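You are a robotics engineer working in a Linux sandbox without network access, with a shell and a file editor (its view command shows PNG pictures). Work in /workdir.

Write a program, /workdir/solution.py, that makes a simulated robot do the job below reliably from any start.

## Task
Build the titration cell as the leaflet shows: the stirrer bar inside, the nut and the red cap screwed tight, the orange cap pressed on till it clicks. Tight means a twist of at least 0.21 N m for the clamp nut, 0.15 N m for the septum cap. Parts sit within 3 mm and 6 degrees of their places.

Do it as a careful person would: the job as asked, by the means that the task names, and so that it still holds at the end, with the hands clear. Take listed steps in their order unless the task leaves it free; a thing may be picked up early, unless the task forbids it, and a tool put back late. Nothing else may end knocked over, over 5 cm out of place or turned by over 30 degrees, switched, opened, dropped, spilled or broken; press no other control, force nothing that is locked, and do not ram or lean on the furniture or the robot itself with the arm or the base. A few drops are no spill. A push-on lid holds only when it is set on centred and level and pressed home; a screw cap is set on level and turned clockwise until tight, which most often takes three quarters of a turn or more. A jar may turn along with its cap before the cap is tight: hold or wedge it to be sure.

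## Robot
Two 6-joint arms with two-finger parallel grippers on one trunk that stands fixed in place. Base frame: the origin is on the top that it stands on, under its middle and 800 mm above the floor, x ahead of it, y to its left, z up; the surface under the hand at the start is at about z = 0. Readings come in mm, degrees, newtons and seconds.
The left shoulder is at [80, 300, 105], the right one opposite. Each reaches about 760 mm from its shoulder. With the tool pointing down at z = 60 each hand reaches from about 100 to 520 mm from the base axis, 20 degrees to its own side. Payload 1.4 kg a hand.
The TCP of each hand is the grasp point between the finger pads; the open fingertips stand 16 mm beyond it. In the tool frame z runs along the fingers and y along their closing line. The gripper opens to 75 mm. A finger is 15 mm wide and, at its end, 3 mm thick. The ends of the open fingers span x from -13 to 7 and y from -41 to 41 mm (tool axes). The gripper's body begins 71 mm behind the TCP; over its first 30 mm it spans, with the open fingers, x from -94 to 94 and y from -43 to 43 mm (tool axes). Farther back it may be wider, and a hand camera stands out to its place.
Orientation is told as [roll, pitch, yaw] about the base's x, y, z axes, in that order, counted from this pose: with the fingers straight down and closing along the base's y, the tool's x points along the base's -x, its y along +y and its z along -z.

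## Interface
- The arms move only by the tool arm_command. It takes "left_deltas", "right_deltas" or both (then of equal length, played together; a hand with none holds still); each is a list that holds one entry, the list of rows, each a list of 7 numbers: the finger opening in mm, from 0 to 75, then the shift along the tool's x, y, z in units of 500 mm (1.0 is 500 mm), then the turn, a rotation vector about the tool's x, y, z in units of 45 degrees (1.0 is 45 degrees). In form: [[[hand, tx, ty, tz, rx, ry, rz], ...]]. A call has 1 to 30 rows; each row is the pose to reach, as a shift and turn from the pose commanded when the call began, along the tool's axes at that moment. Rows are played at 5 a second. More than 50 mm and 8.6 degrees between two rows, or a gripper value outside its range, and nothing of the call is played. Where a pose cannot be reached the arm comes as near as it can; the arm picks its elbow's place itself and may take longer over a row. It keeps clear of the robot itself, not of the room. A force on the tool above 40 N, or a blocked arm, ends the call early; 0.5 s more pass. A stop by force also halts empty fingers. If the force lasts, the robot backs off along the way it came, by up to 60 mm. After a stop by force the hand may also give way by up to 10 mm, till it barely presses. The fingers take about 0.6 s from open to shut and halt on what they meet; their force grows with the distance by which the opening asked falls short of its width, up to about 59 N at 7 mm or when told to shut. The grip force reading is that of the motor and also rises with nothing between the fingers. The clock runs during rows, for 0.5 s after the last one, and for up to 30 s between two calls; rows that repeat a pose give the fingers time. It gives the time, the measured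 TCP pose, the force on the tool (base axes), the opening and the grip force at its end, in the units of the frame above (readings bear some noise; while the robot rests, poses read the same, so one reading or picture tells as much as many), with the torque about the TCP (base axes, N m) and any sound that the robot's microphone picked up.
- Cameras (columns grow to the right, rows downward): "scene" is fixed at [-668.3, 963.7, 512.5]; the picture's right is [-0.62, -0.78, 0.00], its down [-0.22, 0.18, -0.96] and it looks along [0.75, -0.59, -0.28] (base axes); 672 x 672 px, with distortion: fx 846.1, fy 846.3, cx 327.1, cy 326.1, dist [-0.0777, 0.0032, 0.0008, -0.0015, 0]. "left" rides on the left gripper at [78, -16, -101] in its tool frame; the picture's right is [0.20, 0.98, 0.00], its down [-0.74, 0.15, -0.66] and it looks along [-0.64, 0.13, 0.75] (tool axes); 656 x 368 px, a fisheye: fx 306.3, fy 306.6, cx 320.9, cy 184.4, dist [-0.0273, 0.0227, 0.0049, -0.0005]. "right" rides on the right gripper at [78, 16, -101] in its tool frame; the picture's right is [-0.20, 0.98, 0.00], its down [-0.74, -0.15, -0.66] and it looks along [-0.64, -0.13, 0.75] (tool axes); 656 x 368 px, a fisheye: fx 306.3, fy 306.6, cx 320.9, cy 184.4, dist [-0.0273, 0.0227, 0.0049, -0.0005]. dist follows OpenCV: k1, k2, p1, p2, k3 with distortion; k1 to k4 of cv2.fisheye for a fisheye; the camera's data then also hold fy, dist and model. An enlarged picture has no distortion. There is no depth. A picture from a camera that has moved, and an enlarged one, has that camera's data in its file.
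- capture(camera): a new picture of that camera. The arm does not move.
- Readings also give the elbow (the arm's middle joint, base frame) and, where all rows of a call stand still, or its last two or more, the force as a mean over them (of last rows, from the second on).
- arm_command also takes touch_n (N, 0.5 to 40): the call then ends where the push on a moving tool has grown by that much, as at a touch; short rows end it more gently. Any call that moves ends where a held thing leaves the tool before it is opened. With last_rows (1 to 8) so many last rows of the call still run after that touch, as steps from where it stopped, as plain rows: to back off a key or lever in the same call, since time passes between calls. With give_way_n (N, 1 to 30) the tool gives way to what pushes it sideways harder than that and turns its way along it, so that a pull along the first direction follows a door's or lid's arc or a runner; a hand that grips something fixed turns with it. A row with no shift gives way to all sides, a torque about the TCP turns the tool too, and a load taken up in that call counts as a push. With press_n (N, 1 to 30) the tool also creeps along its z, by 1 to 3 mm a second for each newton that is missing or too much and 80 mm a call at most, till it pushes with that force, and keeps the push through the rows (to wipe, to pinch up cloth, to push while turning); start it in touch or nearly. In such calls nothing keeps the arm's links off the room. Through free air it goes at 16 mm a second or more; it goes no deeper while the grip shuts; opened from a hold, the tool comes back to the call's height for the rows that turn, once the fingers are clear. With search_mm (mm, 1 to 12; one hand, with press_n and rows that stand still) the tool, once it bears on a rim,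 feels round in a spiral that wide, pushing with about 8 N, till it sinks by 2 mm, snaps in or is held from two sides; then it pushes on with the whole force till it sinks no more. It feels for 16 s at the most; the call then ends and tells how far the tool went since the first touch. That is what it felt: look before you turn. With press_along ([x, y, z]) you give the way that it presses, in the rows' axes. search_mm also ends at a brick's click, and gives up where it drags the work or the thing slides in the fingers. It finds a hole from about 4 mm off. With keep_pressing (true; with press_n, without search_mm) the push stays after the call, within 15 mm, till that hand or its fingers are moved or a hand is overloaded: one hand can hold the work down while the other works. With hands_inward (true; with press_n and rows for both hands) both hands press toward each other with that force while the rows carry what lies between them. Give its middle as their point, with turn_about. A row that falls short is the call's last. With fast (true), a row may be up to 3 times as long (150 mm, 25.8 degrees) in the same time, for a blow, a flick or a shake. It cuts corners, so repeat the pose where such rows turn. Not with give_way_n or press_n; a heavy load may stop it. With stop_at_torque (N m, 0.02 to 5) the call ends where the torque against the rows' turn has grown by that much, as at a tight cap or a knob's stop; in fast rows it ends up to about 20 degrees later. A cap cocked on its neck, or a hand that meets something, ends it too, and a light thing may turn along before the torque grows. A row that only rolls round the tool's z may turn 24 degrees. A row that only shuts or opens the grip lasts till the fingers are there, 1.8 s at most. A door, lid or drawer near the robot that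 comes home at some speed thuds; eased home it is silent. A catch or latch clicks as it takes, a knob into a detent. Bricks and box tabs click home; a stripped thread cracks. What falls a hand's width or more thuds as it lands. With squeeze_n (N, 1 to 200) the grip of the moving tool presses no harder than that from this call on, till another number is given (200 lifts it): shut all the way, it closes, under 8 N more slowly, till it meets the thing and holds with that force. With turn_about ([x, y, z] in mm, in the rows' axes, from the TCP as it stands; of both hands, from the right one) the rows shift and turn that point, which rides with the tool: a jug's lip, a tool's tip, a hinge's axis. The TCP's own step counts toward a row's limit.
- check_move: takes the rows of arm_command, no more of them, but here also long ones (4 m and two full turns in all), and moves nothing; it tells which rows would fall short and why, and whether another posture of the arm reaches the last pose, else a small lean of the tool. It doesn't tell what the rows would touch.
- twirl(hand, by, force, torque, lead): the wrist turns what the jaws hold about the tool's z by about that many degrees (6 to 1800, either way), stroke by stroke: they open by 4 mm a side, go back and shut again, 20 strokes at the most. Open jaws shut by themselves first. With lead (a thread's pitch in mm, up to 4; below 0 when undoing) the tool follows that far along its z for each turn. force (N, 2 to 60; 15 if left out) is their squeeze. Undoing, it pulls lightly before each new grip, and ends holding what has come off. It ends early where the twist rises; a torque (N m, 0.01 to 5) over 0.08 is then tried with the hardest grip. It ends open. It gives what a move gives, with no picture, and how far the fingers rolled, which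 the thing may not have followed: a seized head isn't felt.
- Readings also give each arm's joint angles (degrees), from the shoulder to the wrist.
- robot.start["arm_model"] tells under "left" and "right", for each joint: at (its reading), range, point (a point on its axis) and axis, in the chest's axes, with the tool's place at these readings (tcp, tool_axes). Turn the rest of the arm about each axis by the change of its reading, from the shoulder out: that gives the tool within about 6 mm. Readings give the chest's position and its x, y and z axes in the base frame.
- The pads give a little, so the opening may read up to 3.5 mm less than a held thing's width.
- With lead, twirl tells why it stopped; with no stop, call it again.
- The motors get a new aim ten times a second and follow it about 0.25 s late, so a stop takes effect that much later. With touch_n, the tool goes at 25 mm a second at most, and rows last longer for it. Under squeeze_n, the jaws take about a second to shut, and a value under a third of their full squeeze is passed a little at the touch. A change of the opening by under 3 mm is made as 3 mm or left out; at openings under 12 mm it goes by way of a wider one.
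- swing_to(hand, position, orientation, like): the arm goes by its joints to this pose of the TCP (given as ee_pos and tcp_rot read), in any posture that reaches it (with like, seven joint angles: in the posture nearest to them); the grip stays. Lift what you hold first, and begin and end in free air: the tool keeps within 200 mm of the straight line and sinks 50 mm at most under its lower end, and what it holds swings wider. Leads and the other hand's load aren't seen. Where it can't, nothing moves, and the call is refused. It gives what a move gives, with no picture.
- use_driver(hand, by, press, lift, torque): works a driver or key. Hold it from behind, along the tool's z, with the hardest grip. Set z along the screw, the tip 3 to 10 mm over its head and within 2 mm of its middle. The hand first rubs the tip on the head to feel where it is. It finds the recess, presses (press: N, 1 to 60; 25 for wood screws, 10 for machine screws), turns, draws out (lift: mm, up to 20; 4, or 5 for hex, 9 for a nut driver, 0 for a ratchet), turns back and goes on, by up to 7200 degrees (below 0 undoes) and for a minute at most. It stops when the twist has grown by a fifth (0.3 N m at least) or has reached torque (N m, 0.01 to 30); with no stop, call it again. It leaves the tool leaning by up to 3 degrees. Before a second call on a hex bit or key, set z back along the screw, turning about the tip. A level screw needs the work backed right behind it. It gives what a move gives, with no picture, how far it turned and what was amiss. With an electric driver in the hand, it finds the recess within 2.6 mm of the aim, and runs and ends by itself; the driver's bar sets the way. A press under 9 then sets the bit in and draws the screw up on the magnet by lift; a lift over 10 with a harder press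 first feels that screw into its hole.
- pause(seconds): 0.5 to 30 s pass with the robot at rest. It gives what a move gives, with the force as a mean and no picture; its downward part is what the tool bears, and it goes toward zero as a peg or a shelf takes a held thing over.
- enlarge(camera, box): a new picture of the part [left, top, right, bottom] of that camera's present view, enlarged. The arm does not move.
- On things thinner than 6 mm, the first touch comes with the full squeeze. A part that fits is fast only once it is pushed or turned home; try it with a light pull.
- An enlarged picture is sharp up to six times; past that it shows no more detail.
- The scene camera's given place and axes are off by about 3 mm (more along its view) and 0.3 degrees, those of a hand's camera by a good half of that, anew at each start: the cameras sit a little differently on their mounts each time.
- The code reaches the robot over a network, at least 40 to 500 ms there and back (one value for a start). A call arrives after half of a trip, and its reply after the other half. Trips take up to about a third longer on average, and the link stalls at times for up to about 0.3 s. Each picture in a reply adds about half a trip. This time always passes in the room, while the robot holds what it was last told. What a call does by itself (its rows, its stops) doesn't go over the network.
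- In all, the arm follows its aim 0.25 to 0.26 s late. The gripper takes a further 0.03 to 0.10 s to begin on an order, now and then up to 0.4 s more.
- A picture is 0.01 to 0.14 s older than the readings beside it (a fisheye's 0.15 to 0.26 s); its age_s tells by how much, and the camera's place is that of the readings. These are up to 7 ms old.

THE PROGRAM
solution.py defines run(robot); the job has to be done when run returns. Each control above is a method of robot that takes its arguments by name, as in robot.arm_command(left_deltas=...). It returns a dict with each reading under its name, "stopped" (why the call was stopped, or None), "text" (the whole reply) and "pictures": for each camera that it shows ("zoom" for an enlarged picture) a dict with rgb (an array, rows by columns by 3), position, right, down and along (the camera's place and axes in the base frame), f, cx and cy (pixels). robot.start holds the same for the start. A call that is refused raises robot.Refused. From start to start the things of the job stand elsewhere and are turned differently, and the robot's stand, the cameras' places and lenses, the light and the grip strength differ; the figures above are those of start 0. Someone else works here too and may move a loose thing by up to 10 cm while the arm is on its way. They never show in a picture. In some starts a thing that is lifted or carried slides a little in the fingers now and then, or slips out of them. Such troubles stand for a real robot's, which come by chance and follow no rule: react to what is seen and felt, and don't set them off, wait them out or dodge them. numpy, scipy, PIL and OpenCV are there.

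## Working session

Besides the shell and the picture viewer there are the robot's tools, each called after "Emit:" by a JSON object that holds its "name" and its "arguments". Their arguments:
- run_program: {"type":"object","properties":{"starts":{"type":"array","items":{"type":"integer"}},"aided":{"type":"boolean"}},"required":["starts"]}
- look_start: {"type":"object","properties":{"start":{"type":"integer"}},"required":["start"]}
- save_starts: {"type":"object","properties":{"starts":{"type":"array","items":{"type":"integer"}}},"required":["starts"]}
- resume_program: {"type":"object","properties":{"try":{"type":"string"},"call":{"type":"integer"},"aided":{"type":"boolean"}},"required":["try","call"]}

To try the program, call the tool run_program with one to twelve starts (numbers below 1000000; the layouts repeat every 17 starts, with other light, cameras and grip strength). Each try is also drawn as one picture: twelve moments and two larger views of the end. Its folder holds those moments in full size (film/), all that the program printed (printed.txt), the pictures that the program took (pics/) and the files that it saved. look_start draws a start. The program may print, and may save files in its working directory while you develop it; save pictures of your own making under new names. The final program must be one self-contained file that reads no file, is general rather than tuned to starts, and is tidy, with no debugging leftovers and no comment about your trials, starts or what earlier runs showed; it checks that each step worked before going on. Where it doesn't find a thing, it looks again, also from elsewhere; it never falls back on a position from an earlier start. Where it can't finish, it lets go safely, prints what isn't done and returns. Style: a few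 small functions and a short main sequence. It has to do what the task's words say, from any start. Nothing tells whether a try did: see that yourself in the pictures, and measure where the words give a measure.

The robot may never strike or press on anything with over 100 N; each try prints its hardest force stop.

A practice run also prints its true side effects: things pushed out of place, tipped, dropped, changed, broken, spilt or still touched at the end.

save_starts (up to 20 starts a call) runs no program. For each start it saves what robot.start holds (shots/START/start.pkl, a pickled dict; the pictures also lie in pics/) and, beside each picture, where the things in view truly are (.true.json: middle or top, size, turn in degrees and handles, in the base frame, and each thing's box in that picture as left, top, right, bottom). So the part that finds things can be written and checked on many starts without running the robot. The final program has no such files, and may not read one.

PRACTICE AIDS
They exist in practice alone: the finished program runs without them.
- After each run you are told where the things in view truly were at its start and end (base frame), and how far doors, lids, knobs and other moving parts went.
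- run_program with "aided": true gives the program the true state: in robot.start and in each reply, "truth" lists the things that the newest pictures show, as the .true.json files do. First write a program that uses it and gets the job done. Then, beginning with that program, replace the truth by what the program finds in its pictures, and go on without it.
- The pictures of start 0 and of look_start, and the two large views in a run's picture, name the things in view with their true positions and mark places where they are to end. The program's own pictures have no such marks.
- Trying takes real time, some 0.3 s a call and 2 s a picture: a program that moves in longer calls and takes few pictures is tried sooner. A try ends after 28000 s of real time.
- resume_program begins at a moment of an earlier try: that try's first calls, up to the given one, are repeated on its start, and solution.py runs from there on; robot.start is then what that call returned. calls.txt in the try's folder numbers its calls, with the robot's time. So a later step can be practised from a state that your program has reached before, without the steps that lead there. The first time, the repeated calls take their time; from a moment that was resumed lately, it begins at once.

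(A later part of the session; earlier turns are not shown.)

Emit:
{"name": "run_program", "arguments": {"starts": [326,331]}}

```text
start 326: the program ran to its end; ended at 2516 s after 1311 calls; force stops 0; side effects: none; picture: runs/031_start326/film.png
truly, at the start (base frame, mm): titration stand middle [413.0, -133.0, 67.0], turned 46.0 degrees; cell lid middle [164.0, -134.0, 24.0], turned 110.0 degrees; stirrer bar middle [174.0, -418.0, 15.0], turned -109.0 degrees; septum middle [170.0, -309.0, 8.0], turned 16.0 degrees; yellow stopper middle [262.0, -258.0, 16.0], turned 120.0 degrees; blue indicator electrode middle [355.0, -371.0, 65.0], turned -105.0 degrees; green generator electrode middle [362.0, 50.0, 49.0], turned 25.0 degrees; drying tube middle [340.0, -425.0, 69.0], turned -105.0 degrees; clamp nut middle [-1.0, 147.0, 9.0], turned -30.0 degrees; septum cap middle [296.0, 45.0, 11.0], turned -119.0 degrees; drying tube cap middle [265.0, 229.0, 8.0], turned 47.0 degrees; leaflet middle [516.0, 239.0, 133.0], turned -88.0 degrees; electrode holder middle [355.0, -371.0, 25.0], turned -105.0 degrees; stopper holder middle [210.0, -340.0, 11.0], turned -90.0 degrees
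truly, at the end (base frame, mm): titration stand middle [412.0, -133.0, 67.0], turned 46.0 degrees; cell lid middle [408.0, -129.0, 129.0], turned 45.0 degrees; stirrer bar middle [420.0, -148.0, 50.0], turned 114.0 degrees; septum middle [441.0, -162.0, 154.0], turned -26.0 degrees; yellow stopper middle [421.0, -110.0, 140.0], turned -152.0 degrees; blue indicator electrode middle [390.0, -141.0, 121.0], turned -69.0 degrees; green generator electrode middle [420.0, -140.0, 121.0], turned -17.0 degrees; drying tube middle [419.0, -140.0, 189.0], turned -57.0 degrees; clamp nut middle [372.0, -94.0, 135.0], turned -16.0 degrees; septum cap middle [441.0, -162.0, 155.0], turned -137.0 degrees; drying tube cap middle [419.0, -140.0, 219.0], turned 5.0 degrees; electrode holder middle [355.0, -371.0, 25.0], turned -105.0 degrees; stopper holder middle [210.0, -340.0, 11.0], turned -90.0 degrees; leaflet middle [516.0, 239.0, 133.0], turned -88.0 degrees
in place: stirrer bar
in place: lid
tight: clamp nut, 0.39 N m
in place: clamp nut
in place: septum
tight: red cap, 0.34 N m
in place: red cap
in place: yellow stopper
in place: blue electrode
in place: green electrode
in place: drying tube
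clicked: orange cap
in place: orange cap

start 331: the program ran to its end; ended at 2599 s after 1294 calls; force stops 0; side effects: none; picture: runs/031_start331/film.png
truly, at the start (base frame, mm): titration stand middle [366.0, -28.0, 67.0], turned 168.0 degrees; cell lid middle [197.0, 175.0, 24.0], turned 87.0 degrees; stirrer bar middle [434.0, -293.0, 15.0], turned -32.0 degrees; septum middle [182.0, -355.0, 8.0], turned -148.0 degrees; yellow stopper middle [185.0, -189.0, 16.0], turned 117.0 degrees; blue indicator electrode middle [345.0, -240.0, 65.0], turned -96.0 degrees; green generator electrode middle [141.0, -197.0, 49.0], turned 101.0 degrees; drying tube middle [339.0, -295.0, 69.0], turned -96.0 degrees; clamp nut middle [392.0, 331.0, 9.0], turned -4.0 degrees; septum cap middle [321.0, 367.0, 11.0], turned 38.0 degrees; drying tube cap middle [217.0, -40.0, 8.0], turned -100.0 degrees; electrode holder middle [345.0, -240.0, 25.0], turned -96.0 degrees; leaflet middle [570.0, 264.0, 133.0], turned -92.0 degrees; stopper holder middle [260.0, -290.0, 11.0], turned -90.0 degrees
truly, at the end (base frame, mm): titration stand middle [366.0, -28.0, 67.0], turned 168.0 degrees; cell lid middle [364.0, -34.0, 129.0], turned 168.0 degrees; stirrer bar middle [362.0, -27.0, 50.0], turned -41.0 degrees; septum middle [374.0, 12.0, 154.0], turned -132.0 degrees; yellow stopper middle [342.0, -33.0, 140.0], turned -117.0 degrees; blue indicator electrode middle [385.0, -42.0, 121.0], turned -68.0 degrees; green generator electrode middle [368.0, -18.0, 121.0], turned 88.0 degrees; drying tube middle [368.0, -18.0, 189.0], turned -50.0 degrees; clamp nut middle [354.0, -83.0, 135.0], turned -65.0 degrees; septum cap middle [374.0,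 12.0, 155.0], turned -22.0 degrees; drying tube cap middle [368.0, -18.0, 219.0], turned -104.0 degrees; stopper holder middle [260.0, -290.0, 11.0], turned -90.0 degrees; electrode holder middle [345.0, -240.0, 25.0], turned -96.0 degrees; leaflet middle [570.0, 264.0, 133.0], turned -92.0 degrees
in place: stirrer bar
in place: lid
tight: clamp nut, 0.39 N m
in place: clamp nut
in place: septum
tight: red cap, 0.34 N m
in place: red cap
in place: yellow stopper
in place: blue electrode
in place: green electrode
in place: drying tube
clicked: orange cap
in place: orange cap
```

```bash
cd /workdir; ls runs/031_start326 | head
```

```text
calls.txt
film
film.png
pics
printed.txt
solution.py
```

View /workdir/runs/031_start326/film.png

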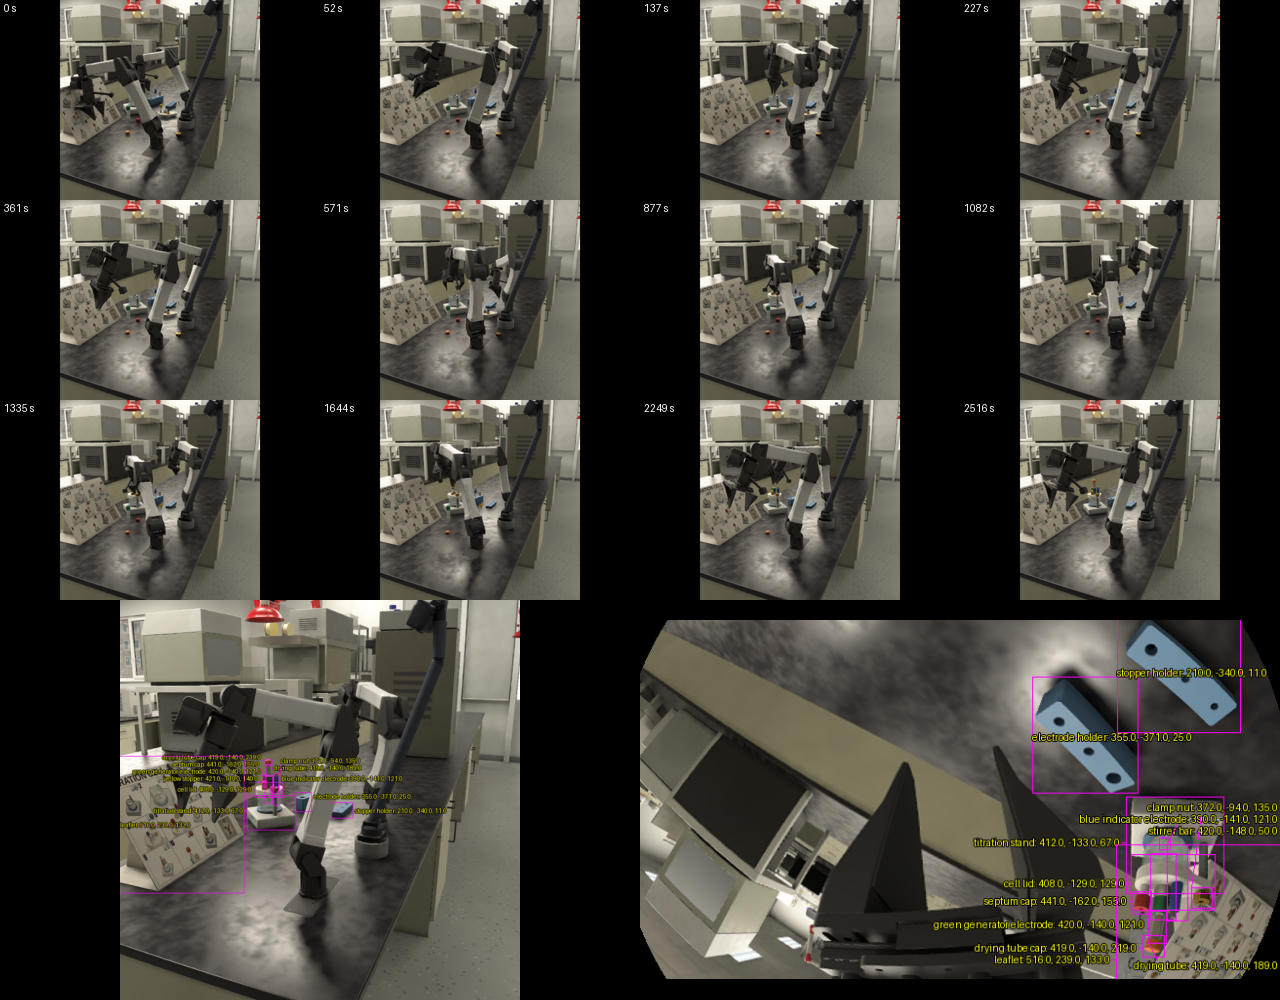

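Emit:
{"name": "run_program", "arguments": {"starts": [319,320,321,322,323,324,325,327,328,329,330,334]}}

```text
start 319: the program ran to its end; ended at 2254 s after 1222 calls; force stops 0; side effects: none; picture: runs/032_start319/film.png
truly, at the start (base frame, mm): titration stand middle [327.0, -81.0, 67.0], turned -19.0 degrees; cell lid middle [152.0, 135.0, 24.0], turned 50.0 degrees; stirrer bar middle [296.0, -345.0, 15.0], turned -105.0 degrees; septum middle [299.0, -290.0, 8.0], turned 36.0 degrees; blue indicator electrode middle [468.0, -358.0, 65.0], turned -67.0 degrees; green generator electrode middle [123.0, -171.0, 49.0], turned -58.0 degrees; drying tube middle [490.0, -409.0, 69.0], turned -67.0 degrees; clamp nut middle [392.0, 67.0, 9.0], turned 37.0 degrees; septum cap middle [289.0, 51.0, 11.0], turned -93.0 degrees; drying tube cap middle [355.0, -285.0, 8.0], turned -78.0 degrees; leaflet middle [569.0, 121.0, 133.0], turned -90.0 degrees; stopper holder middle [260.0, -390.0, 11.0], turned -90.0 degrees; electrode holder middle [468.0, -358.0, 25.0], turned -67.0 degrees
truly, at the end (base frame, mm): titration stand middle [327.0, -81.0, 67.0], turned -19.0 degrees; cell lid middle [330.0, -75.0, 129.0], turned -19.0 degrees; stirrer bar middle [330.0, -92.0, 50.0], turned -45.0 degrees; septum middle [315.0, -120.0, 154.0], turned 85.0 degrees; yellow stopper middle [352.0, -78.0, 140.0], turned 146.0 degrees; blue indicator electrode middle [310.0, -64.0, 121.0], turned -15.0 degrees; green generator electrode middle [325.0, -90.0, 121.0], turned -18.0 degrees; drying tube middle [325.0, -91.0, 189.0], turned -6.0 degrees; clamp nut middle [345.0, -28.0, 135.0], turned 37.0 degrees; septum cap middle [315.0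, -119.0, 155.0], turned -114.0 degrees; drying tube cap middle [325.0, -91.0, 219.0], turned -67.0 degrees; stopper holder middle [260.0, -390.0, 11.0], turned -90.0 degrees; electrode holder middle [468.0, -358.0, 25.0], turned -67.0 degrees
in place: stirrer bar
in place: lid
tight: clamp nut, 0.41 N m
in place: clamp nut
in place: septum
tight: red cap, 0.36 N m
in place: red cap
in place: yellow stopper
in place: blue electrode
in place: green electrode
in place: drying tube
clicked: orange cap
in place: orange cap

start 320: the program ran to its end; ended at 2903 s after 1388 calls; force stops 0; side effects: none; picture: runs/032_start320/film.png
truly, at the start (base frame, mm): titration stand middle [437.0, 98.0, 67.0], turned 87.0 degrees; cell lid middle [220.0, 379.0, 24.0], turned 22.0 degrees; stirrer bar middle [307.0, -114.0, 15.0], turned 164.0 degrees; septum middle [460.0, -73.0, 8.0], turned 22.0 degrees; yellow stopper middle [378.0, -190.0, 16.0], turned 9.0 degrees; blue indicator electrode middle [386.0, -74.0, 65.0], turned -102.0 degrees; green generator electrode middle [326.0, -207.0, 49.0], turned -21.0 degrees; drying tube middle [374.0, -129.0, 69.0], turned -102.0 degrees; clamp nut middle [367.0, 435.0, 9.0], turned 111.0 degrees; septum cap middle [370.0, 232.0, 11.0], turned -39.0 degrees; drying tube cap middle [285.0, 94.0, 8.0], turned -75.0 degrees; leaflet middle [542.0, 485.0, 133.0], turned -95.0 degrees; electrode holder middle [386.0, -74.0, 25.0], turned -102.0 degrees; stopper holder middle [260.0, -90.0, 11.0], turned -90.0 degrees
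truly, at the end (base frame, mm): titration stand middle [437.0, 98.0, 67.0], turned 87.0 degrees; cell lid middle [431.0, 97.0, 129.0], turned 86.0 degrees; stirrer bar middle [457.0, 94.0, 50.0], turned -108.0 degrees; septum middle [478.0, 95.0, 154.0], turned 51.0 degrees; yellow stopper middle [429.0, 120.0, 140.0], turned 147.0 degrees; blue indicator electrode middle [426.0, 76.0, 121.0], turned -83.0 degrees; green generator electrode middle [448.0, 96.0, 121.0], turned 20.0 degrees; drying tube middle [448.0, 97.0, 189.0], turned -83.0 degrees; clamp nut middle [381.0, 100.0, 135.0], turned 93.0 degrees; septum cap middle [478.0, 95.0, 155.0], turned -60.0 degrees; drying tube cap middle [448.0, 97.0, 219.0], turned -72.0 degrees; leaflet middle [542.0, 485.0, 133.0], turned -95.0 degrees
in place: stirrer bar
in place: lid
tight: clamp nut, 0.41 N m
in place: clamp nut
in place: septum
tight: red cap, 0.36 N m
in place: red cap
in place: yellow stopper
in place: blue electrode
in place: green electrode
in place: drying tube
clicked: orange cap
in place: orange cap

start 321: the program ran to its end; ended at 3427 s after 1464 calls; force stops 0; side effects: none; picture: runs/032_start321/film.png
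truly, at the start (base frame, mm): titration stand middle [233.0, -198.0, 67.0], turned -84.0 degrees; cell lid middle [197.0, -12.0, 24.0], turned -51.0 degrees; stirrer bar middle [319.0, -327.0, 15.0], turned -105.0 degrees; septum middle [469.0, -361.0, 8.0], turned -158.0 degrees; yellow stopper middle [200.0, -496.0, 16.0], turned 152.0 degrees; blue indicator electrode middle [436.0, -254.0, 65.0], turned -107.0 degrees; green generator electrode middle [440.0, -115.0, 49.0], turned -29.0 degrees; drying tube middle [419.0, -307.0, 69.0], turned -107.0 degrees; clamp nut middle [253.0, 121.0, 9.0], turned 35.0 degrees; septum cap middle [379.0, 189.0, 11.0], turned -142.0 degrees; electrode holder middle [436.0, -254.0, 25.0], turned -107.0 degrees; leaflet middle [516.0, 176.0, 133.0], turned -88.0 degrees; stopper holder middle [260.0, -390.0, 11.0], turned -90.0 degrees
truly, at the end (base frame, mm): titration stand middle [234.0, -199.0, 67.0], turned -84.0 degrees; cell lid middle [239.0, -199.0, 129.0], turned -84.0 degrees; stirrer bar middle [221.0, -202.0, 50.0], turned -95.0 degrees; yellow stopper middle [245.0, -220.0, 140.0], turned 140.0 degrees; blue indicator electrode middle [241.0, -176.0, 121.0], turned -92.0 degrees; green generator electrode middle [224.0, -200.0, 121.0], turned -14.0 degrees; drying tube middle [224.0, -200.0, 189.0], turned -85.0 degrees; clamp nut middle [289.0, -193.0, 135.0], turned 60.0 degrees; septum cap middle [193.0, -204.0, 155.0], turned -177.0 degrees; drying tube cap middle [224.0, -200.0, 219.0], turned 53.0 degrees; stopper holder middle [260.0, -390.0, 11.0], turned -90.0 degrees; electrode holder middle [436.0, -254.0, 25.0], turned -107.0 degrees
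in place: stirrer bar
in place: lid
no room to turn the clamp nut
tight: clamp nut, 0.40 N m
in place: clamp nut
in place: septum
tight: red cap, 0.37 N m
in place: red cap
the yellow stopper is not where it was
the yellow stopper slipped out of the fingers
in place: yellow stopper
in place: blue electrode
in place: green electrode
in place: drying tube
clicked: orange cap
in place: orange cap

start 322: the program ran to its end; ended at 2664 s after 1192 calls; force stops 0; side effects: none; picture: runs/032_start322/film.png
truly, at the start (base frame, mm): titration stand middle [291.0, 29.0, 67.0], turned -83.0 degrees; cell lid middle [138.0, 447.0, 24.0], turned 47.0 degrees; stirrer bar middle [412.0, -124.0, 15.0], turned -92.0 degrees; septum middle [442.0, -31.0, 8.0], turned -141.0 degrees; yellow stopper middle [414.0, -362.0, 16.0], turned 128.0 degrees; blue indicator electrode middle [468.0, -190.0, 65.0], turned -101.0 degrees; green generator electrode middle [121.0, -184.0, 49.0], turned -155.0 degrees; drying tube middle [457.0, -245.0, 69.0], turned -101.0 degrees; clamp nut middle [318.0, 158.0, 9.0], turned -3.0 degrees; septum cap middle [340.0, 387.0, 11.0], turned -144.0 degrees; drying tube cap middle [285.0, 345.0, 8.0], turned -146.0 degrees; electrode holder middle [468.0, -190.0, 25.0], turned -101.0 degrees; leaflet middle [583.0, 323.0, 133.0], turned -90.0 degrees; stopper holder middle [260.0, -190.0, 11.0], turned -90.0 degrees
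truly, at the end (base frame, mm): titration stand middle [291.0, 29.0, 67.0], turned -83.0 degrees; cell lid middle [297.0, 30.0, 129.0], turned -83.0 degrees; stirrer bar middle [276.0, 25.0, 50.0], turned -34.0 degrees; septum middle [442.0, -31.0, 8.0], turned -141.0 degrees; yellow stopper middle [414.0, -362.0, 16.0], turned 128.0 degrees; blue indicator electrode middle [468.0, -190.0, 65.0], turned -101.0 degrees; green generator electrode middle [121.0, -184.0, 49.0], turned -155.0 degrees; drying tube middle [457.0, -245.0, 69.0], turned -101.0 degrees; clamp nut middle [356.0, -1467.0, 14.0], turned 36.0 degrees; septum cap middle [340.0, 387.0, 11.0], turned -144.0 degrees; drying tube cap middle [285.0, 345.0, 8.0], turned -146.0 degrees; stopper holder middle [260.0, -190.0, 11.0], turned -90.0 degrees; leaflet middle [583.0, 323.0, 133.0], turned -90.0 degrees
in place: stirrer bar
in place: lid
the clamp nut slipped out of the fingers
the clamp nut slipped out of the fingers
the clamp nut does not go in
the clamp nut does not go in
the clamp nut came off its thread
the clamp nut is lost; not done: clamp nut, septum, red cap, yellow stopper, blue electrode, green electrode, drying tube, orange cap

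start 323: the program ran to its end; ended at 2170 s after 1206 calls; force stops 0; side effects: none; picture: runs/032_start323/film.png
truly, at the start (base frame, mm): titration stand middle [320.0, 26.0, 67.0], turned 175.0 degrees; cell lid middle [239.0, 266.0, 24.0], turned 118.0 degrees; septum middle [388.0, -332.0, 8.0], turned -74.0 degrees; yellow stopper middle [517.0, -110.0, 16.0], turned -107.0 degrees; blue indicator electrode middle [352.0, -202.0, 65.0], turned -87.0 degrees; green generator electrode middle [468.0, 102.0, 49.0], turned -169.0 degrees; drying tube middle [355.0, -258.0, 69.0], turned -87.0 degrees; clamp nut middle [182.0, 448.0, 9.0], turned 175.0 degrees; septum cap middle [315.0, 411.0, 11.0], turned 129.0 degrees; drying tube cap middle [196.0, -39.0, 8.0], turned -54.0 degrees; electrode holder middle [352.0, -202.0, 25.0], turned -87.0 degrees; leaflet middle [565.0, 360.0, 133.0], turned -86.0 degrees; stopper holder middle [260.0, -190.0, 11.0], turned -90.0 degrees
truly, at the end (base frame, mm): titration stand middle [320.0, 26.0, 67.0], turned 175.0 degrees; cell lid middle [320.0, 20.0, 129.0], turned 174.0 degrees; stirrer bar middle [320.0, 43.0, 50.0], turned -135.0 degrees; septum middle [325.0, 67.0, 154.0], turned -50.0 degrees; yellow stopper middle [298.0, 19.0, 140.0], turned -82.0 degrees; blue indicator electrode middle [341.0, 14.0, 121.0], turned -61.0 degrees; green generator electrode middle [322.0, 36.0, 121.0], turned 165.0 degrees; drying tube middle [322.0, 36.0, 189.0], turned -42.0 degrees; clamp nut middle [316.0, -30.0, 135.0], turned -6.0 degrees; septum cap middle [325.0, 67.0, 155.0], turned 63.0 degrees; drying tube cap middle [322.0, 36.0, 219.0], turned -36.0 degrees; electrode holder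 middle [352.0, -202.0, 25.0], turned -87.0 degrees; stopper holder middle [260.0, -190.0, 11.0], turned -90.0 degrees; leaflet middle [565.0, 360.0, 133.0], turned -86.0 degrees
in place: stirrer bar
in place: lid
tight: clamp nut, 0.41 N m
in place: clamp nut
in place: septum
tight: red cap, 0.33 N m
in place: red cap
in place: yellow stopper
in place: blue electrode
in place: green electrode
in place: drying tube
clicked: orange cap
in place: orange cap

start 324: the program ran to its end; ended at 2320 s after 1199 calls; force stops 0; side effects: none; picture: runs/032_start324/film.png
truly, at the start (base frame, mm): titration stand middle [173.0, -11.0, 67.0], turned 117.0 degrees; cell lid middle [331.0, 177.0, 24.0], turned -115.0 degrees; stirrer bar middle [301.0, -155.0, 15.0], turned -35.0 degrees; septum middle [438.0, -400.0, 8.0], turned -64.0 degrees; yellow stopper middle [545.0, -362.0, 16.0], turned -105.0 degrees; blue indicator electrode middle [391.0, -239.0, 65.0], turned -75.0 degrees; green generator electrode middle [519.0, -276.0, 49.0], turned 161.0 degrees; drying tube middle [406.0, -293.0, 69.0], turned -75.0 degrees; clamp nut middle [449.0, 243.0, 9.0], turned -92.0 degrees; septum cap middle [280.0, 390.0, 11.0], turned 50.0 degrees; drying tube cap middle [291.0, 294.0, 8.0], turned -4.0 degrees; electrode holder middle [391.0, -239.0, 25.0], turned -75.0 degrees; stopper holder middle [260.0, -290.0, 11.0], turned -90.0 degrees; leaflet middle [583.0, 218.0, 133.0], turned -90.0 degrees
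truly, at the end (base frame, mm): titration stand middle [173.0, -10.0, 67.0], turned 117.0 degrees; cell lid middle [167.0, -14.0, 129.0], turned 117.0 degrees; stirrer bar middle [178.0, -13.0, 50.0], turned -25.0 degrees; septum middle [209.0, 8.0, 154.0], turned -36.0 degrees; blue indicator electrode middle [174.0, -35.0, 121.0], turned -14.0 degrees; green generator electrode middle [182.0, -6.0, 121.0], turned -150.0 degrees; drying tube middle [181.0, -6.0, 189.0], turned -7.0 degrees; clamp nut middle [123.0, -36.0, 135.0], turned 163.0 degrees; septum cap middle [209.0, 8.0, 155.0], turned -36.0 degrees; drying tube cap middle [181.0, -6.0, 219.0], turned -36.0 degrees; stopper holder middle [260.0, -290.0, 11.0], turned -90.0 degrees; electrode holder middle [391.0, -239.0, 25.0], turned -75.0 degrees
in place: stirrer bar
in place: lid
tight: clamp nut, 0.41 N m
in place: clamp nut
in place: septum
tight: red cap, 0.39 N m
in place: red cap
in place: yellow stopper
in place: blue electrode
in place: green electrode
in place: drying tube
the orange cap is not where it was
clicked: orange cap
in place: orange cap

start 325: the program ran to its end; ended at 2660 s after 1371 calls; force stops 0; side effects: none; picture: runs/032_start325/film.png
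truly, at the start (base frame, mm): titration stand middle [340.0, 150.0, 67.0], turned -90.0 degrees; cell lid middle [287.0, 553.0, 24.0], turned -121.0 degrees; stirrer bar middle [447.0, 149.0, 15.0], turned -32.0 degrees; septum middle [434.0, -2.0, 8.0], turned 132.0 degrees; yellow stopper middle [453.0, -150.0, 16.0], turned -166.0 degrees; blue indicator electrode middle [381.0, -110.0, 65.0], turned -91.0 degrees; green generator electrode middle [129.0, -179.0, 49.0], turned -71.0 degrees; drying tube middle [380.0, -166.0, 69.0], turned -91.0 degrees; clamp nut middle [222.0, 217.0, 9.0], turned -77.0 degrees; septum cap middle [263.0, 299.0, 11.0], turned -78.0 degrees; drying tube cap middle [375.0, 41.0, 8.0], turned -56.0 degrees; electrode holder middle [381.0, -110.0, 25.0], turned -91.0 degrees; leaflet middle [563.0, 464.0, 133.0], turned -85.0 degrees; stopper holder middle [260.0, -90.0, 11.0], turned -90.0 degrees
truly, at the end (base frame, mm): titration stand middle [346.0, 180.0, 67.0], turned -88.0 degrees; cell lid middle [352.0, 180.0, 129.0], turned -88.0 degrees; stirrer bar middle [332.0, 183.0, 50.0], turned 70.0 degrees; yellow stopper middle [357.0, 158.0, 140.0], turned -105.0 degrees; blue indicator electrode middle [356.0, 202.0, 121.0], turned -57.0 degrees; green generator electrode middle [336.0, 180.0, 121.0], turned 21.0 degrees; drying tube middle [337.0, 180.0, 189.0], turned -50.0 degrees; clamp nut middle [402.0, 182.0, 135.0], turned -16.0 degrees; septum cap middle [305.0, 179.0, 155.0], turned -148.0 degrees; drying tube cap middle [337.0, 180.0, 219.0], turned -82.0 degrees; leaflet middle [563.0, 464.0, 133.0], turned -85.0 degrees
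the stand is not where it was
in place: stirrer bar
in place: lid
tight: clamp nut, 0.37 N m
in place: clamp nut
in place: septum
tight: red cap, 0.34 N m
in place: red cap
in place: yellow stopper
in place: blue electrode
in place: green electrode
in place: drying tube
clicked: orange cap
in place: orange cap

start 327: the program ran to its end; ended at 2570 s after 1080 calls; force stops 0; side effects: none; picture: runs/032_start327/film.png
truly, at the start (base frame, mm): titration stand middle [304.0, 15.0, 67.0], turned 10.0 degrees; cell lid middle [376.0, 271.0, 24.0], turned -25.0 degrees; septum middle [301.0, -192.0, 8.0], turned 99.0 degrees; yellow stopper middle [188.0, -255.0, 9.0], turned 95.0 degrees; blue indicator electrode middle [367.0, -204.0, 65.0], turned -83.0 degrees; green generator electrode middle [507.0, -133.0, 49.0], turned 115.0 degrees; drying tube middle [374.0, -260.0, 69.0], turned -83.0 degrees; clamp nut middle [183.0, 175.0, 9.0], turned -96.0 degrees; septum cap middle [299.0, 152.0, 11.0], turned -164.0 degrees; drying tube cap middle [128.0, -45.0, 8.0], turned 93.0 degrees; electrode holder middle [367.0, -204.0, 25.0], turned -83.0 degrees; leaflet middle [578.0, 368.0, 133.0], turned -91.0 degrees; stopper holder middle [250.0, -188.0, 11.0], turned -82.0 degrees
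truly, at the end (base frame, mm): titration stand middle [304.0, 15.0, 67.0], turned 10.0 degrees; cell lid middle [303.0, 21.0, 129.0], turned 11.0 degrees; stirrer bar middle [307.0, -4.0, 50.0], turned -38.0 degrees; yellow stopper middle [630.0, -106.0, 9.0], turned 52.0 degrees; blue indicator electrode middle [367.0, -204.0, 65.0], turned -83.0 degrees; green generator electrode middle [507.0, -133.0, 49.0], turned 115.0 degrees; drying tube middle [374.0, -260.0, 69.0], turned -83.0 degrees; clamp nut middle [294.0, 70.0, 135.0], turned 161.0 degrees; septum cap middle [312.0, -26.0, 155.0], turned 175.0 degrees; drying tube cap middle [128.0, -45.0, 8.0], turned 93.0 degrees; stopper holder middle [250.0, -188.0, 11.0], turned -82.0 degrees; electrode holder middle [367.0, -204.0, 25.0], turned -83.0 degrees; leaflet middle [578.0, 368.0, 133.0], turned -91.0 degrees
in place: stirrer bar
in place: lid
tight: clamp nut, 0.42 N m
in place: clamp nut
in place: septum
tight: red cap, 0.33 N m
in place: red cap
the yellow stopper slipped out of the fingers
no way to bring the yellow stopper to its place
no way to bring the yellow stopper to its place
no way to bring the yellow stopper to its place
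no way to bring the yellow stopper to its place
no way to bring the yellow stopper to its place
the yellow stopper could not be put in place; not done: yellow stopper, blue electrode, green electrode, drying tube, orange cap

start 328: the program ran to its end; ended at 2904 s after 1336 calls; force stops 0; side effects: none; picture: runs/032_start328/film.png
truly, at the start (base frame, mm): titration stand middle [316.0, -57.0, 67.0], turned -81.0 degrees; cell lid middle [263.0, 214.0, 24.0], turned 179.0 degrees; stirrer bar middle [110.0, -176.0, 15.0], turned 9.0 degrees; septum middle [160.0, -476.0, 8.0], turned -97.0 degrees; yellow stopper middle [129.0, -137.0, 16.0], turned 117.0 degrees; blue indicator electrode middle [396.0, -325.0, 65.0], turned -87.0 degrees; green generator electrode middle [214.0, -213.0, 49.0], turned -78.0 degrees; drying tube middle [426.0, -371.0, 69.0], turned -57.0 degrees; clamp nut middle [63.0, -120.0, 9.0], turned 79.0 degrees; septum cap middle [260.0, 59.0, 11.0], turned 35.0 degrees; drying tube cap middle [152.0, 205.0, 8.0], turned -19.0 degrees; electrode holder middle [394.0, -325.0, 25.0], turned -57.0 degrees; stopper holder middle [210.0, -340.0, 11.0], turned -90.0 degrees; leaflet middle [532.0, 97.0, 133.0], turned -90.0 degrees
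truly, at the end (base frame, mm): titration stand middle [316.0, -57.0, 67.0], turned -81.0 degrees; cell lid middle [322.0, -56.0, 129.0], turned -81.0 degrees; stirrer bar middle [298.0, -64.0, 50.0], turned -53.0 degrees; yellow stopper middle [330.0, -77.0, 140.0], turned 139.0 degrees; blue indicator electrode middle [323.0, -34.0, 121.0], turned -45.0 degrees; green generator electrode middle [307.0, -58.0, 121.0], turned -46.0 degrees; drying tube middle [307.0, -58.0, 189.0], turned -5.0 degrees; clamp nut middle [371.0, -48.0, 135.0], turned 88.0 degrees; septum cap middle [276.0, -63.0, 155.0], turned 16.0 degrees; drying tube cap middle [307.0, -58.0, 219.0], turned -58.0 degrees; stopper holder middle [210.0, -340.0, 11.0], turned -90.0 degrees; electrode holder middle [394.0, -325.0, 25.0], turned -57.0 degrees
in place: stirrer bar
the lid is not where it was
in place: lid
tight: clamp nut, 0.39 N m
in place: clamp nut
in place: septum
tight: red cap, 0.35 N m
in place: red cap
in place: yellow stopper
in place: blue electrode
in place: green electrode
in place: drying tube
clicked: orange cap
in place: orange cap

start 329: the program ran to its end; ended at 2909 s after 1266 calls; force stops 0; side effects: none; picture: runs/032_start329/film.png
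truly, at the start (base frame, mm): titration stand middle [353.0, -87.0, 67.0], turned -166.0 degrees; cell lid middle [339.0, 112.0, 24.0], turned -162.0 degrees; stirrer bar middle [187.0, -424.0, 15.0], turned -121.0 degrees; septum middle [170.0, -372.0, 8.0], turned 27.0 degrees; yellow stopper middle [290.0, -260.0, 16.0], turned 104.0 degrees; blue indicator electrode middle [478.0, -353.0, 65.0], turned -96.0 degrees; green generator electrode middle [311.0, -493.0, 49.0], turned 23.0 degrees; drying tube middle [472.0, -409.0, 69.0], turned -96.0 degrees; clamp nut middle [192.0, -93.0, 9.0], turned -179.0 degrees; septum cap middle [437.0, 162.0, 11.0], turned -22.0 degrees; drying tube cap middle [195.0, 69.0, 8.0], turned -97.0 degrees; leaflet middle [581.0, 155.0, 133.0], turned -89.0 degrees; stopper holder middle [260.0, -390.0, 11.0], turned -90.0 degrees; electrode holder middle [478.0, -353.0, 25.0], turned -96.0 degrees
truly, at the end (base frame, mm): titration stand middle [354.0, -88.0, 67.0], turned -166.0 degrees; cell lid middle [355.0, -94.0, 129.0], turned -166.0 degrees; stirrer bar middle [361.0, -91.0, 50.0], turned 132.0 degrees; septum middle [343.0, -48.0, 154.0], turned 153.0 degrees; yellow stopper middle [335.0, -103.0, 140.0], turned 148.0 degrees; blue indicator electrode middle [378.0, -92.0, 121.0], turned -51.0 degrees; green generator electrode middle [351.0, -78.0, 121.0], turned 158.0 degrees; drying tube middle [352.0, -78.0, 189.0], turned -53.0 degrees; clamp nut middle [367.0, -142.0, 135.0], turned 107.0 degrees; septum cap middle [343.0, -48.0, 155.0], turned -62.0 degrees; drying tube cap middle [352.0, -78.0, 219.0], turned -113.0 degrees; stopper holder middle [260.0, -390.0, 11.0], turned -90.0 degrees; electrode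 holder middle [478.0, -353.0, 25.0], turned -96.0 degrees
in place: stirrer bar
in place: lid
tight: clamp nut, 0.39 N m
in place: clamp nut
in place: septum
tight: red cap, 0.34 N m
in place: red cap
in place: yellow stopper
in place: blue electrode
in place: green electrode
in place: drying tube
clicked: orange cap
in place: orange cap

start 330: the program ran to its end; ended at 2390 s after 1203 calls; force stops 0; side effects: none; picture: runs/032_start330/film.png
truly, at the start (base frame, mm): titration stand middle [346.0, 80.0, 67.0], turned -86.0 degrees; cell lid middle [356.0, 272.0, 24.0], turned -92.0 degrees; stirrer bar middle [228.0, 56.0, 15.0], turned 67.0 degrees; septum middle [309.0, -330.0, 8.0], turned -23.0 degrees; yellow stopper middle [134.0, -157.0, 16.0], turned 24.0 degrees; blue indicator electrode middle [489.0, -64.0, 65.0], turned -89.0 degrees; green generator electrode middle [232.0, -37.0, 49.0], turned -76.0 degrees; drying tube middle [490.0, -120.0, 69.0], turned -89.0 degrees; clamp nut middle [242.0, 242.0, 9.0], turned -34.0 degrees; septum cap middle [419.0, 368.0, 11.0], turned 90.0 degrees; drying tube cap middle [323.0, 434.0, 8.0], turned 144.0 degrees; leaflet middle [572.0, 343.0, 133.0], turned -90.0 degrees; stopper holder middle [260.0, -190.0, 11.0], turned -90.0 degrees; electrode holder middle [489.0, -64.0, 25.0], turned -89.0 degrees
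truly, at the end (base frame, mm): titration stand middle [346.0, 80.0, 67.0], turned -86.0 degrees; cell lid middle [352.0, 80.0, 129.0], turned -86.0 degrees; stirrer bar middle [327.0, 84.0, 50.0], turned -124.0 degrees; yellow stopper middle [358.0, 59.0, 140.0], turned 56.0 degrees; blue indicator electrode middle [355.0, 103.0, 121.0], turned -68.0 degrees; green generator electrode middle [337.0, 79.0, 121.0], turned -123.0 degrees; drying tube middle [336.0, 79.0, 189.0], turned -56.0 degrees; clamp nut middle [402.0, 84.0, 135.0], turned -116.0 degrees; septum cap middle [306.0, 77.0, 155.0], turned 27.0 degrees; drying tube cap middle [336.0, 79.0, 219.0], turned 87.0 degrees; stopper holder middle [260.0, -190.0, 11.0], turned -90.0 degrees; leaflet middle [572.0, 343.0, 133.0], turned -90.0 degrees
in place: stirrer bar
in place: lid
tight: clamp nut, 0.39 N m
in place: clamp nut
in place: septum
tight: red cap, 0.34 N m
in place: red cap
in place: yellow stopper
in place: blue electrode
in place: green electrode
in place: drying tube
clicked: orange cap
in place: orange cap

start 334: the program ran to its end; ended at 2448 s after 1255 calls; force stops 0; side effects: none; picture: runs/032_start334/film.png
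truly, at the start (base frame, mm): titration stand middle [194.0, -93.0, 67.0], turned -78.0 degrees; cell lid middle [135.0, 100.0, 24.0], turned 6.0 degrees; stirrer bar middle [357.0, -451.0, 15.0], turned 150.0 degrees; septum middle [299.0, -494.0, 8.0], turned 65.0 degrees; yellow stopper middle [352.0, -90.0, 16.0], turned 129.0 degrees; blue indicator electrode middle [406.0, -329.0, 65.0], turned -84.0 degrees; green generator electrode middle [333.0, 9.0, 49.0], turned -91.0 degrees; drying tube middle [412.0, -384.0, 69.0], turned -84.0 degrees; clamp nut middle [284.0, 76.0, 9.0], turned -75.0 degrees; septum cap middle [398.0, -144.0, 11.0], turned -2.0 degrees; drying tube cap middle [345.0, -171.0, 8.0], turned 96.0 degrees; leaflet middle [508.0, 224.0, 133.0], turned -88.0 degrees; stopper holder middle [210.0, -340.0, 11.0], turned -90.0 degrees; electrode holder middle [406.0, -329.0, 25.0], turned -84.0 degrees
truly, at the end (base frame, mm): titration stand middle [194.0, -93.0, 67.0], turned -78.0 degrees; cell lid middle [200.0, -91.0, 129.0], turned -79.0 degrees; stirrer bar middle [175.0, -97.0, 50.0], turned -34.0 degrees; septum middle [154.0, -100.0, 154.0], turned -175.0 degrees; yellow stopper middle [208.0, -112.0, 140.0], turned 140.0 degrees; blue indicator electrode middle [199.0, -69.0, 121.0], turned -14.0 degrees; green generator electrode middle [184.0, -94.0, 121.0], turned -150.0 degrees; drying tube middle [185.0, -94.0, 189.0], turned -12.0 degrees; clamp nut middle [249.0, -81.0, 135.0], turned -101.0 degrees; septum cap middle [154.0, -100.0, 155.0], turned -9.0 degrees; drying tube cap middle [185.0, -94.0, 219.0], turned 117.0 degrees; stopper holder middle [210.0, -340.0, 11.0], turned -90.0 degrees; electrode holder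 middle [406.0, -329.0, 25.0], turned -84.0 degrees; leaflet middle [508.0, 224.0, 133.0], turned -88.0 degrees
in place: stirrer bar
in place: lid
tight: clamp nut, 0.43 N m
in place: clamp nut
in place: septum
tight: red cap, 0.33 N m
in place: red cap
in place: yellow stopper
in place: blue electrode
in place: green electrode
in place: drying tube
clicked: orange cap
in place: orange cap
```

```bash
cd /workdir
cat dev/timeline.py; head -c 1500 runs/032_start322/calls.txt; ls runs/032_start322/pics | wc -l; ls runs/032_start322/pics | head
```

```text
"""timeline.py run t0 t1 [out.png] : calls and pictures of an unaided try between two times"""
import glob,json,os,sys,cv2,numpy as np
r,t0,t1=sys.argv[1],float(sys.argv[2]),float(sys.argv[3])
pics=[f for f in sorted(glob.glob(r+'/pics/*.json'),key=lambda f:int(os.path.basename(f).split('_')[0])) if not os.path.basename(f).startswith('000')]
out='';tiles=[]
for l in open(r+'/calls.txt'):
    c,t,_,n=l.split()[:4]; t=float(t); f=pics.pop(0) if n in('capture','enlarge') else None
    if t0<t<t1:
        if f:
            j=json.load(open(f)); out+='\n%s %.0fs %s %s |'%(c,t,os.path.basename(f)[:-5],[round(x) for x in j['position']])
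            im=cv2.imread(f[:-4]+'png'); k=min(260/im.shape[1],200/im.shape[0]); im=cv2.resize(im,None,fx=k,fy=k,interpolation=cv2.INTER_AREA)
            tile=np.zeros((200,260,3),np.uint8); tile[:im.shape[0],:im.shape[1]]=im; cv2.putText(tile,'%s %.0fs'%(c,t),(4,16),0,.55,(0,255,255),2); tiles.append(tile)
        elif n!='check_move': out+=' %s:%.0f'%(c,t)
        else: out+=' c'
print(out)
if len(sys.argv)>4:
    tiles+=[tiles[0]*0]*(-len(tiles)%5); cv2.imwrite(sys.argv[4],np.vstack([np.hstack(tiles[i:i+5]) for i in range(0,len(tiles),5)]))
1 1.3 s arm_command
2 1.8 s check_move
3 6.6 s arm_command
4 8.0 s arm_command
5 8.6 s check_move
6 14.6 s arm_command
7 15.1 s check_move
8 21.9 s arm_command
9 23.9 s arm_command
10 24.2 s capture
11 27.8 s check_move
12 31.6 s arm_command
13 31.9 s capture
14 34.6 s check_move
15 36.8 s arm_command
16 37.1 s capture
17 40.8 s check_move
18 47.6 s arm_command
19 52.8 s arm_command
20 53.1 s capture
21 54.3 s check_move
22 57.1 s arm_command
23 57.4 s capture
24 59.1 s check_move
25 63.5 s arm_command
26 64.1 s check_move
27 70.9 s arm_command
28 72.9 s arm_command
29 73.2 s capture
30 74.0 s check_move
31 77.8 s arm_command
32 78.1 s capture
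33 79.3 s check_move
34 81.7 s arm_command
35 82.1 s capture
36 83.8 s check_move
37 90.6 s arm_command
38 95.8 s arm_command
39 96.1 s capture
40 98.1 s check_move
41 100.9 s arm_command
42 101.2 s capture
43 102.2 s check_move
44 106.6 s arm_command
45 110.7 s check_move
46 117.7 s arm_command
47 119.7 s arm_command
48 120.0 s capture
49 121.5 s check_move
50 125.3 s arm_command
51 125.6 s capture
52 127.0 s check_move
53 129.5 s arm_command
54 129.8 s capture
55 132.0 s check_move
56 138.8 s arm_command
57 144.4 s arm_command
58 144.7 s capture
59 145.9 s check_move
60 148.7 s arm_command
61 149.0 s capture
62 150.6 s check_move
63 155.0 s arm_command
64 155.6 s check_move
65 162.4 s arm_command
66 164.4 s arm_command
67 164.7 s capture
68 165.5 s check_move
69 169.3 s arm_command
70 169.7 s capture
71 170.7 s check_move
72 173.1 s a644
000_left.json
000_left.png
000_right.json
000_right.png
000_scene.json
000_scene.png
013_left.json
013_left.png
017_left.json
017_left.png
```

```bash
cd /workdir; python3 dev/timeline.py runs/032_start322 640 1000 /tmp/a.png | cut -c1-140
```

```text
 280:641 281:642 282:644 c 284:653 285:655 286:657
287 657s 332_zoom [243, 319, 148] | 288:660
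289 660s 334_zoom [242, 320, 125] | 290:662 291:664
292 664s 337_zoom [243, 320, 108] | 293:666 294:668 295:671
296 671s 342_zoom [242, 318, 143] | c 298:680
299 680s 345_zoom [343, -176, 236] | c 301:690 302:693 303:695 304:696 305:698 306:699 307:700
308 700s 354_zoom [343, -176, 236] |
309 702s 355_zoom [142, 37, 250] | 310:704 311:705 312:707 313:708 314:710
315 710s 362_zoom [343, -176, 236] |
316 711s 363_zoom [143, 39, 245] | 317:712 318:714 319:715 320:717 321:718
322 718s 369_zoom [343, -175, 236] |
323 719s 370_zoom [144, 38, 244] | 324:721 325:723 326:724 327:725 328:727 329:729 330:731 331:732
332 733s 379_zoom [343, -175, 236] |
333 734s 380_zoom [143, 38, 234] | 334:738 335:739 336:742 337:744 338:746
339 746s 387_zoom [344, -175, 235] |
340 747s 388_zoom [142, 39, 219] | 341:751 342:754
343 754s 391_zoom [344, -175, 235] |
344 755s 392_zoom [142, 39, 218] | 345:757 346:760
347 760s 395_zoom [344, -175, 235] |
348 761s 396_zoom [140, 40, 258] | c 350:774 351:775 c 353:781
354 781s 402_zoom [235, 239, 133] | 355:783 356:784
357 785s 406_zoom [236, 237, 127] | 358:787
359 787s 408_zoom [235, 238, 101] | 360:789 361:790 362:792 363:793 364:794
365 795s 414_zoom [235, 238, 85] | 366:796 367:798 368:799 369:801 370:804
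371 804s 420_zoom [234, 238, 123] | c 373:813
374 814s 423_zoom [235, 238, 123] | c 376:817 377:819 378:822 c 380:828 381:830 382:832 c 384:840 c 386:849
387 849s 437_zoom [82, 94, 252] | c 389:858 c 391:866
392 866s 442_zoom [254, -239, 235] | c 394:873
395 873s 446_zoom [57, -245, 215] | c 397:879 c 399:887
400 887s 451_left [185, 243, 259] |
401 888s 452_zoom [185, 243, 259] | c 403:896
404 897s 455_zoom [22, 179, 220] | c 406:902
407 902s 458_zoom [18, 171, 218] | c 409:912
410 912s 461_zoom [169, 319, 223] | c 412:918
413 918s 464_zoom [229, 325, 218] | c 415:926
416 927s 468_zoom [23, 178, 222] | 417:935 c 419:942
420 942s 472_zoom [117, 143, 138] | 421:944 422:946 423:947 424:949 425:950
426 950s 478_zoom [120, 142, 136] | 427:953 428:954 429:956
430 956s 482_zoom [119, 142, 111] | 431:958 432:959 433:960 434:962 435:963
436 964s 488_zoom [118, 142, 96] | 437:965 438:967 439:968 440:970 441:971 442:973 443:976
444 976s 497_zoom [118, 143, 135] | c 446:979 447:981 448:983 c 450:989 451:991 c
```

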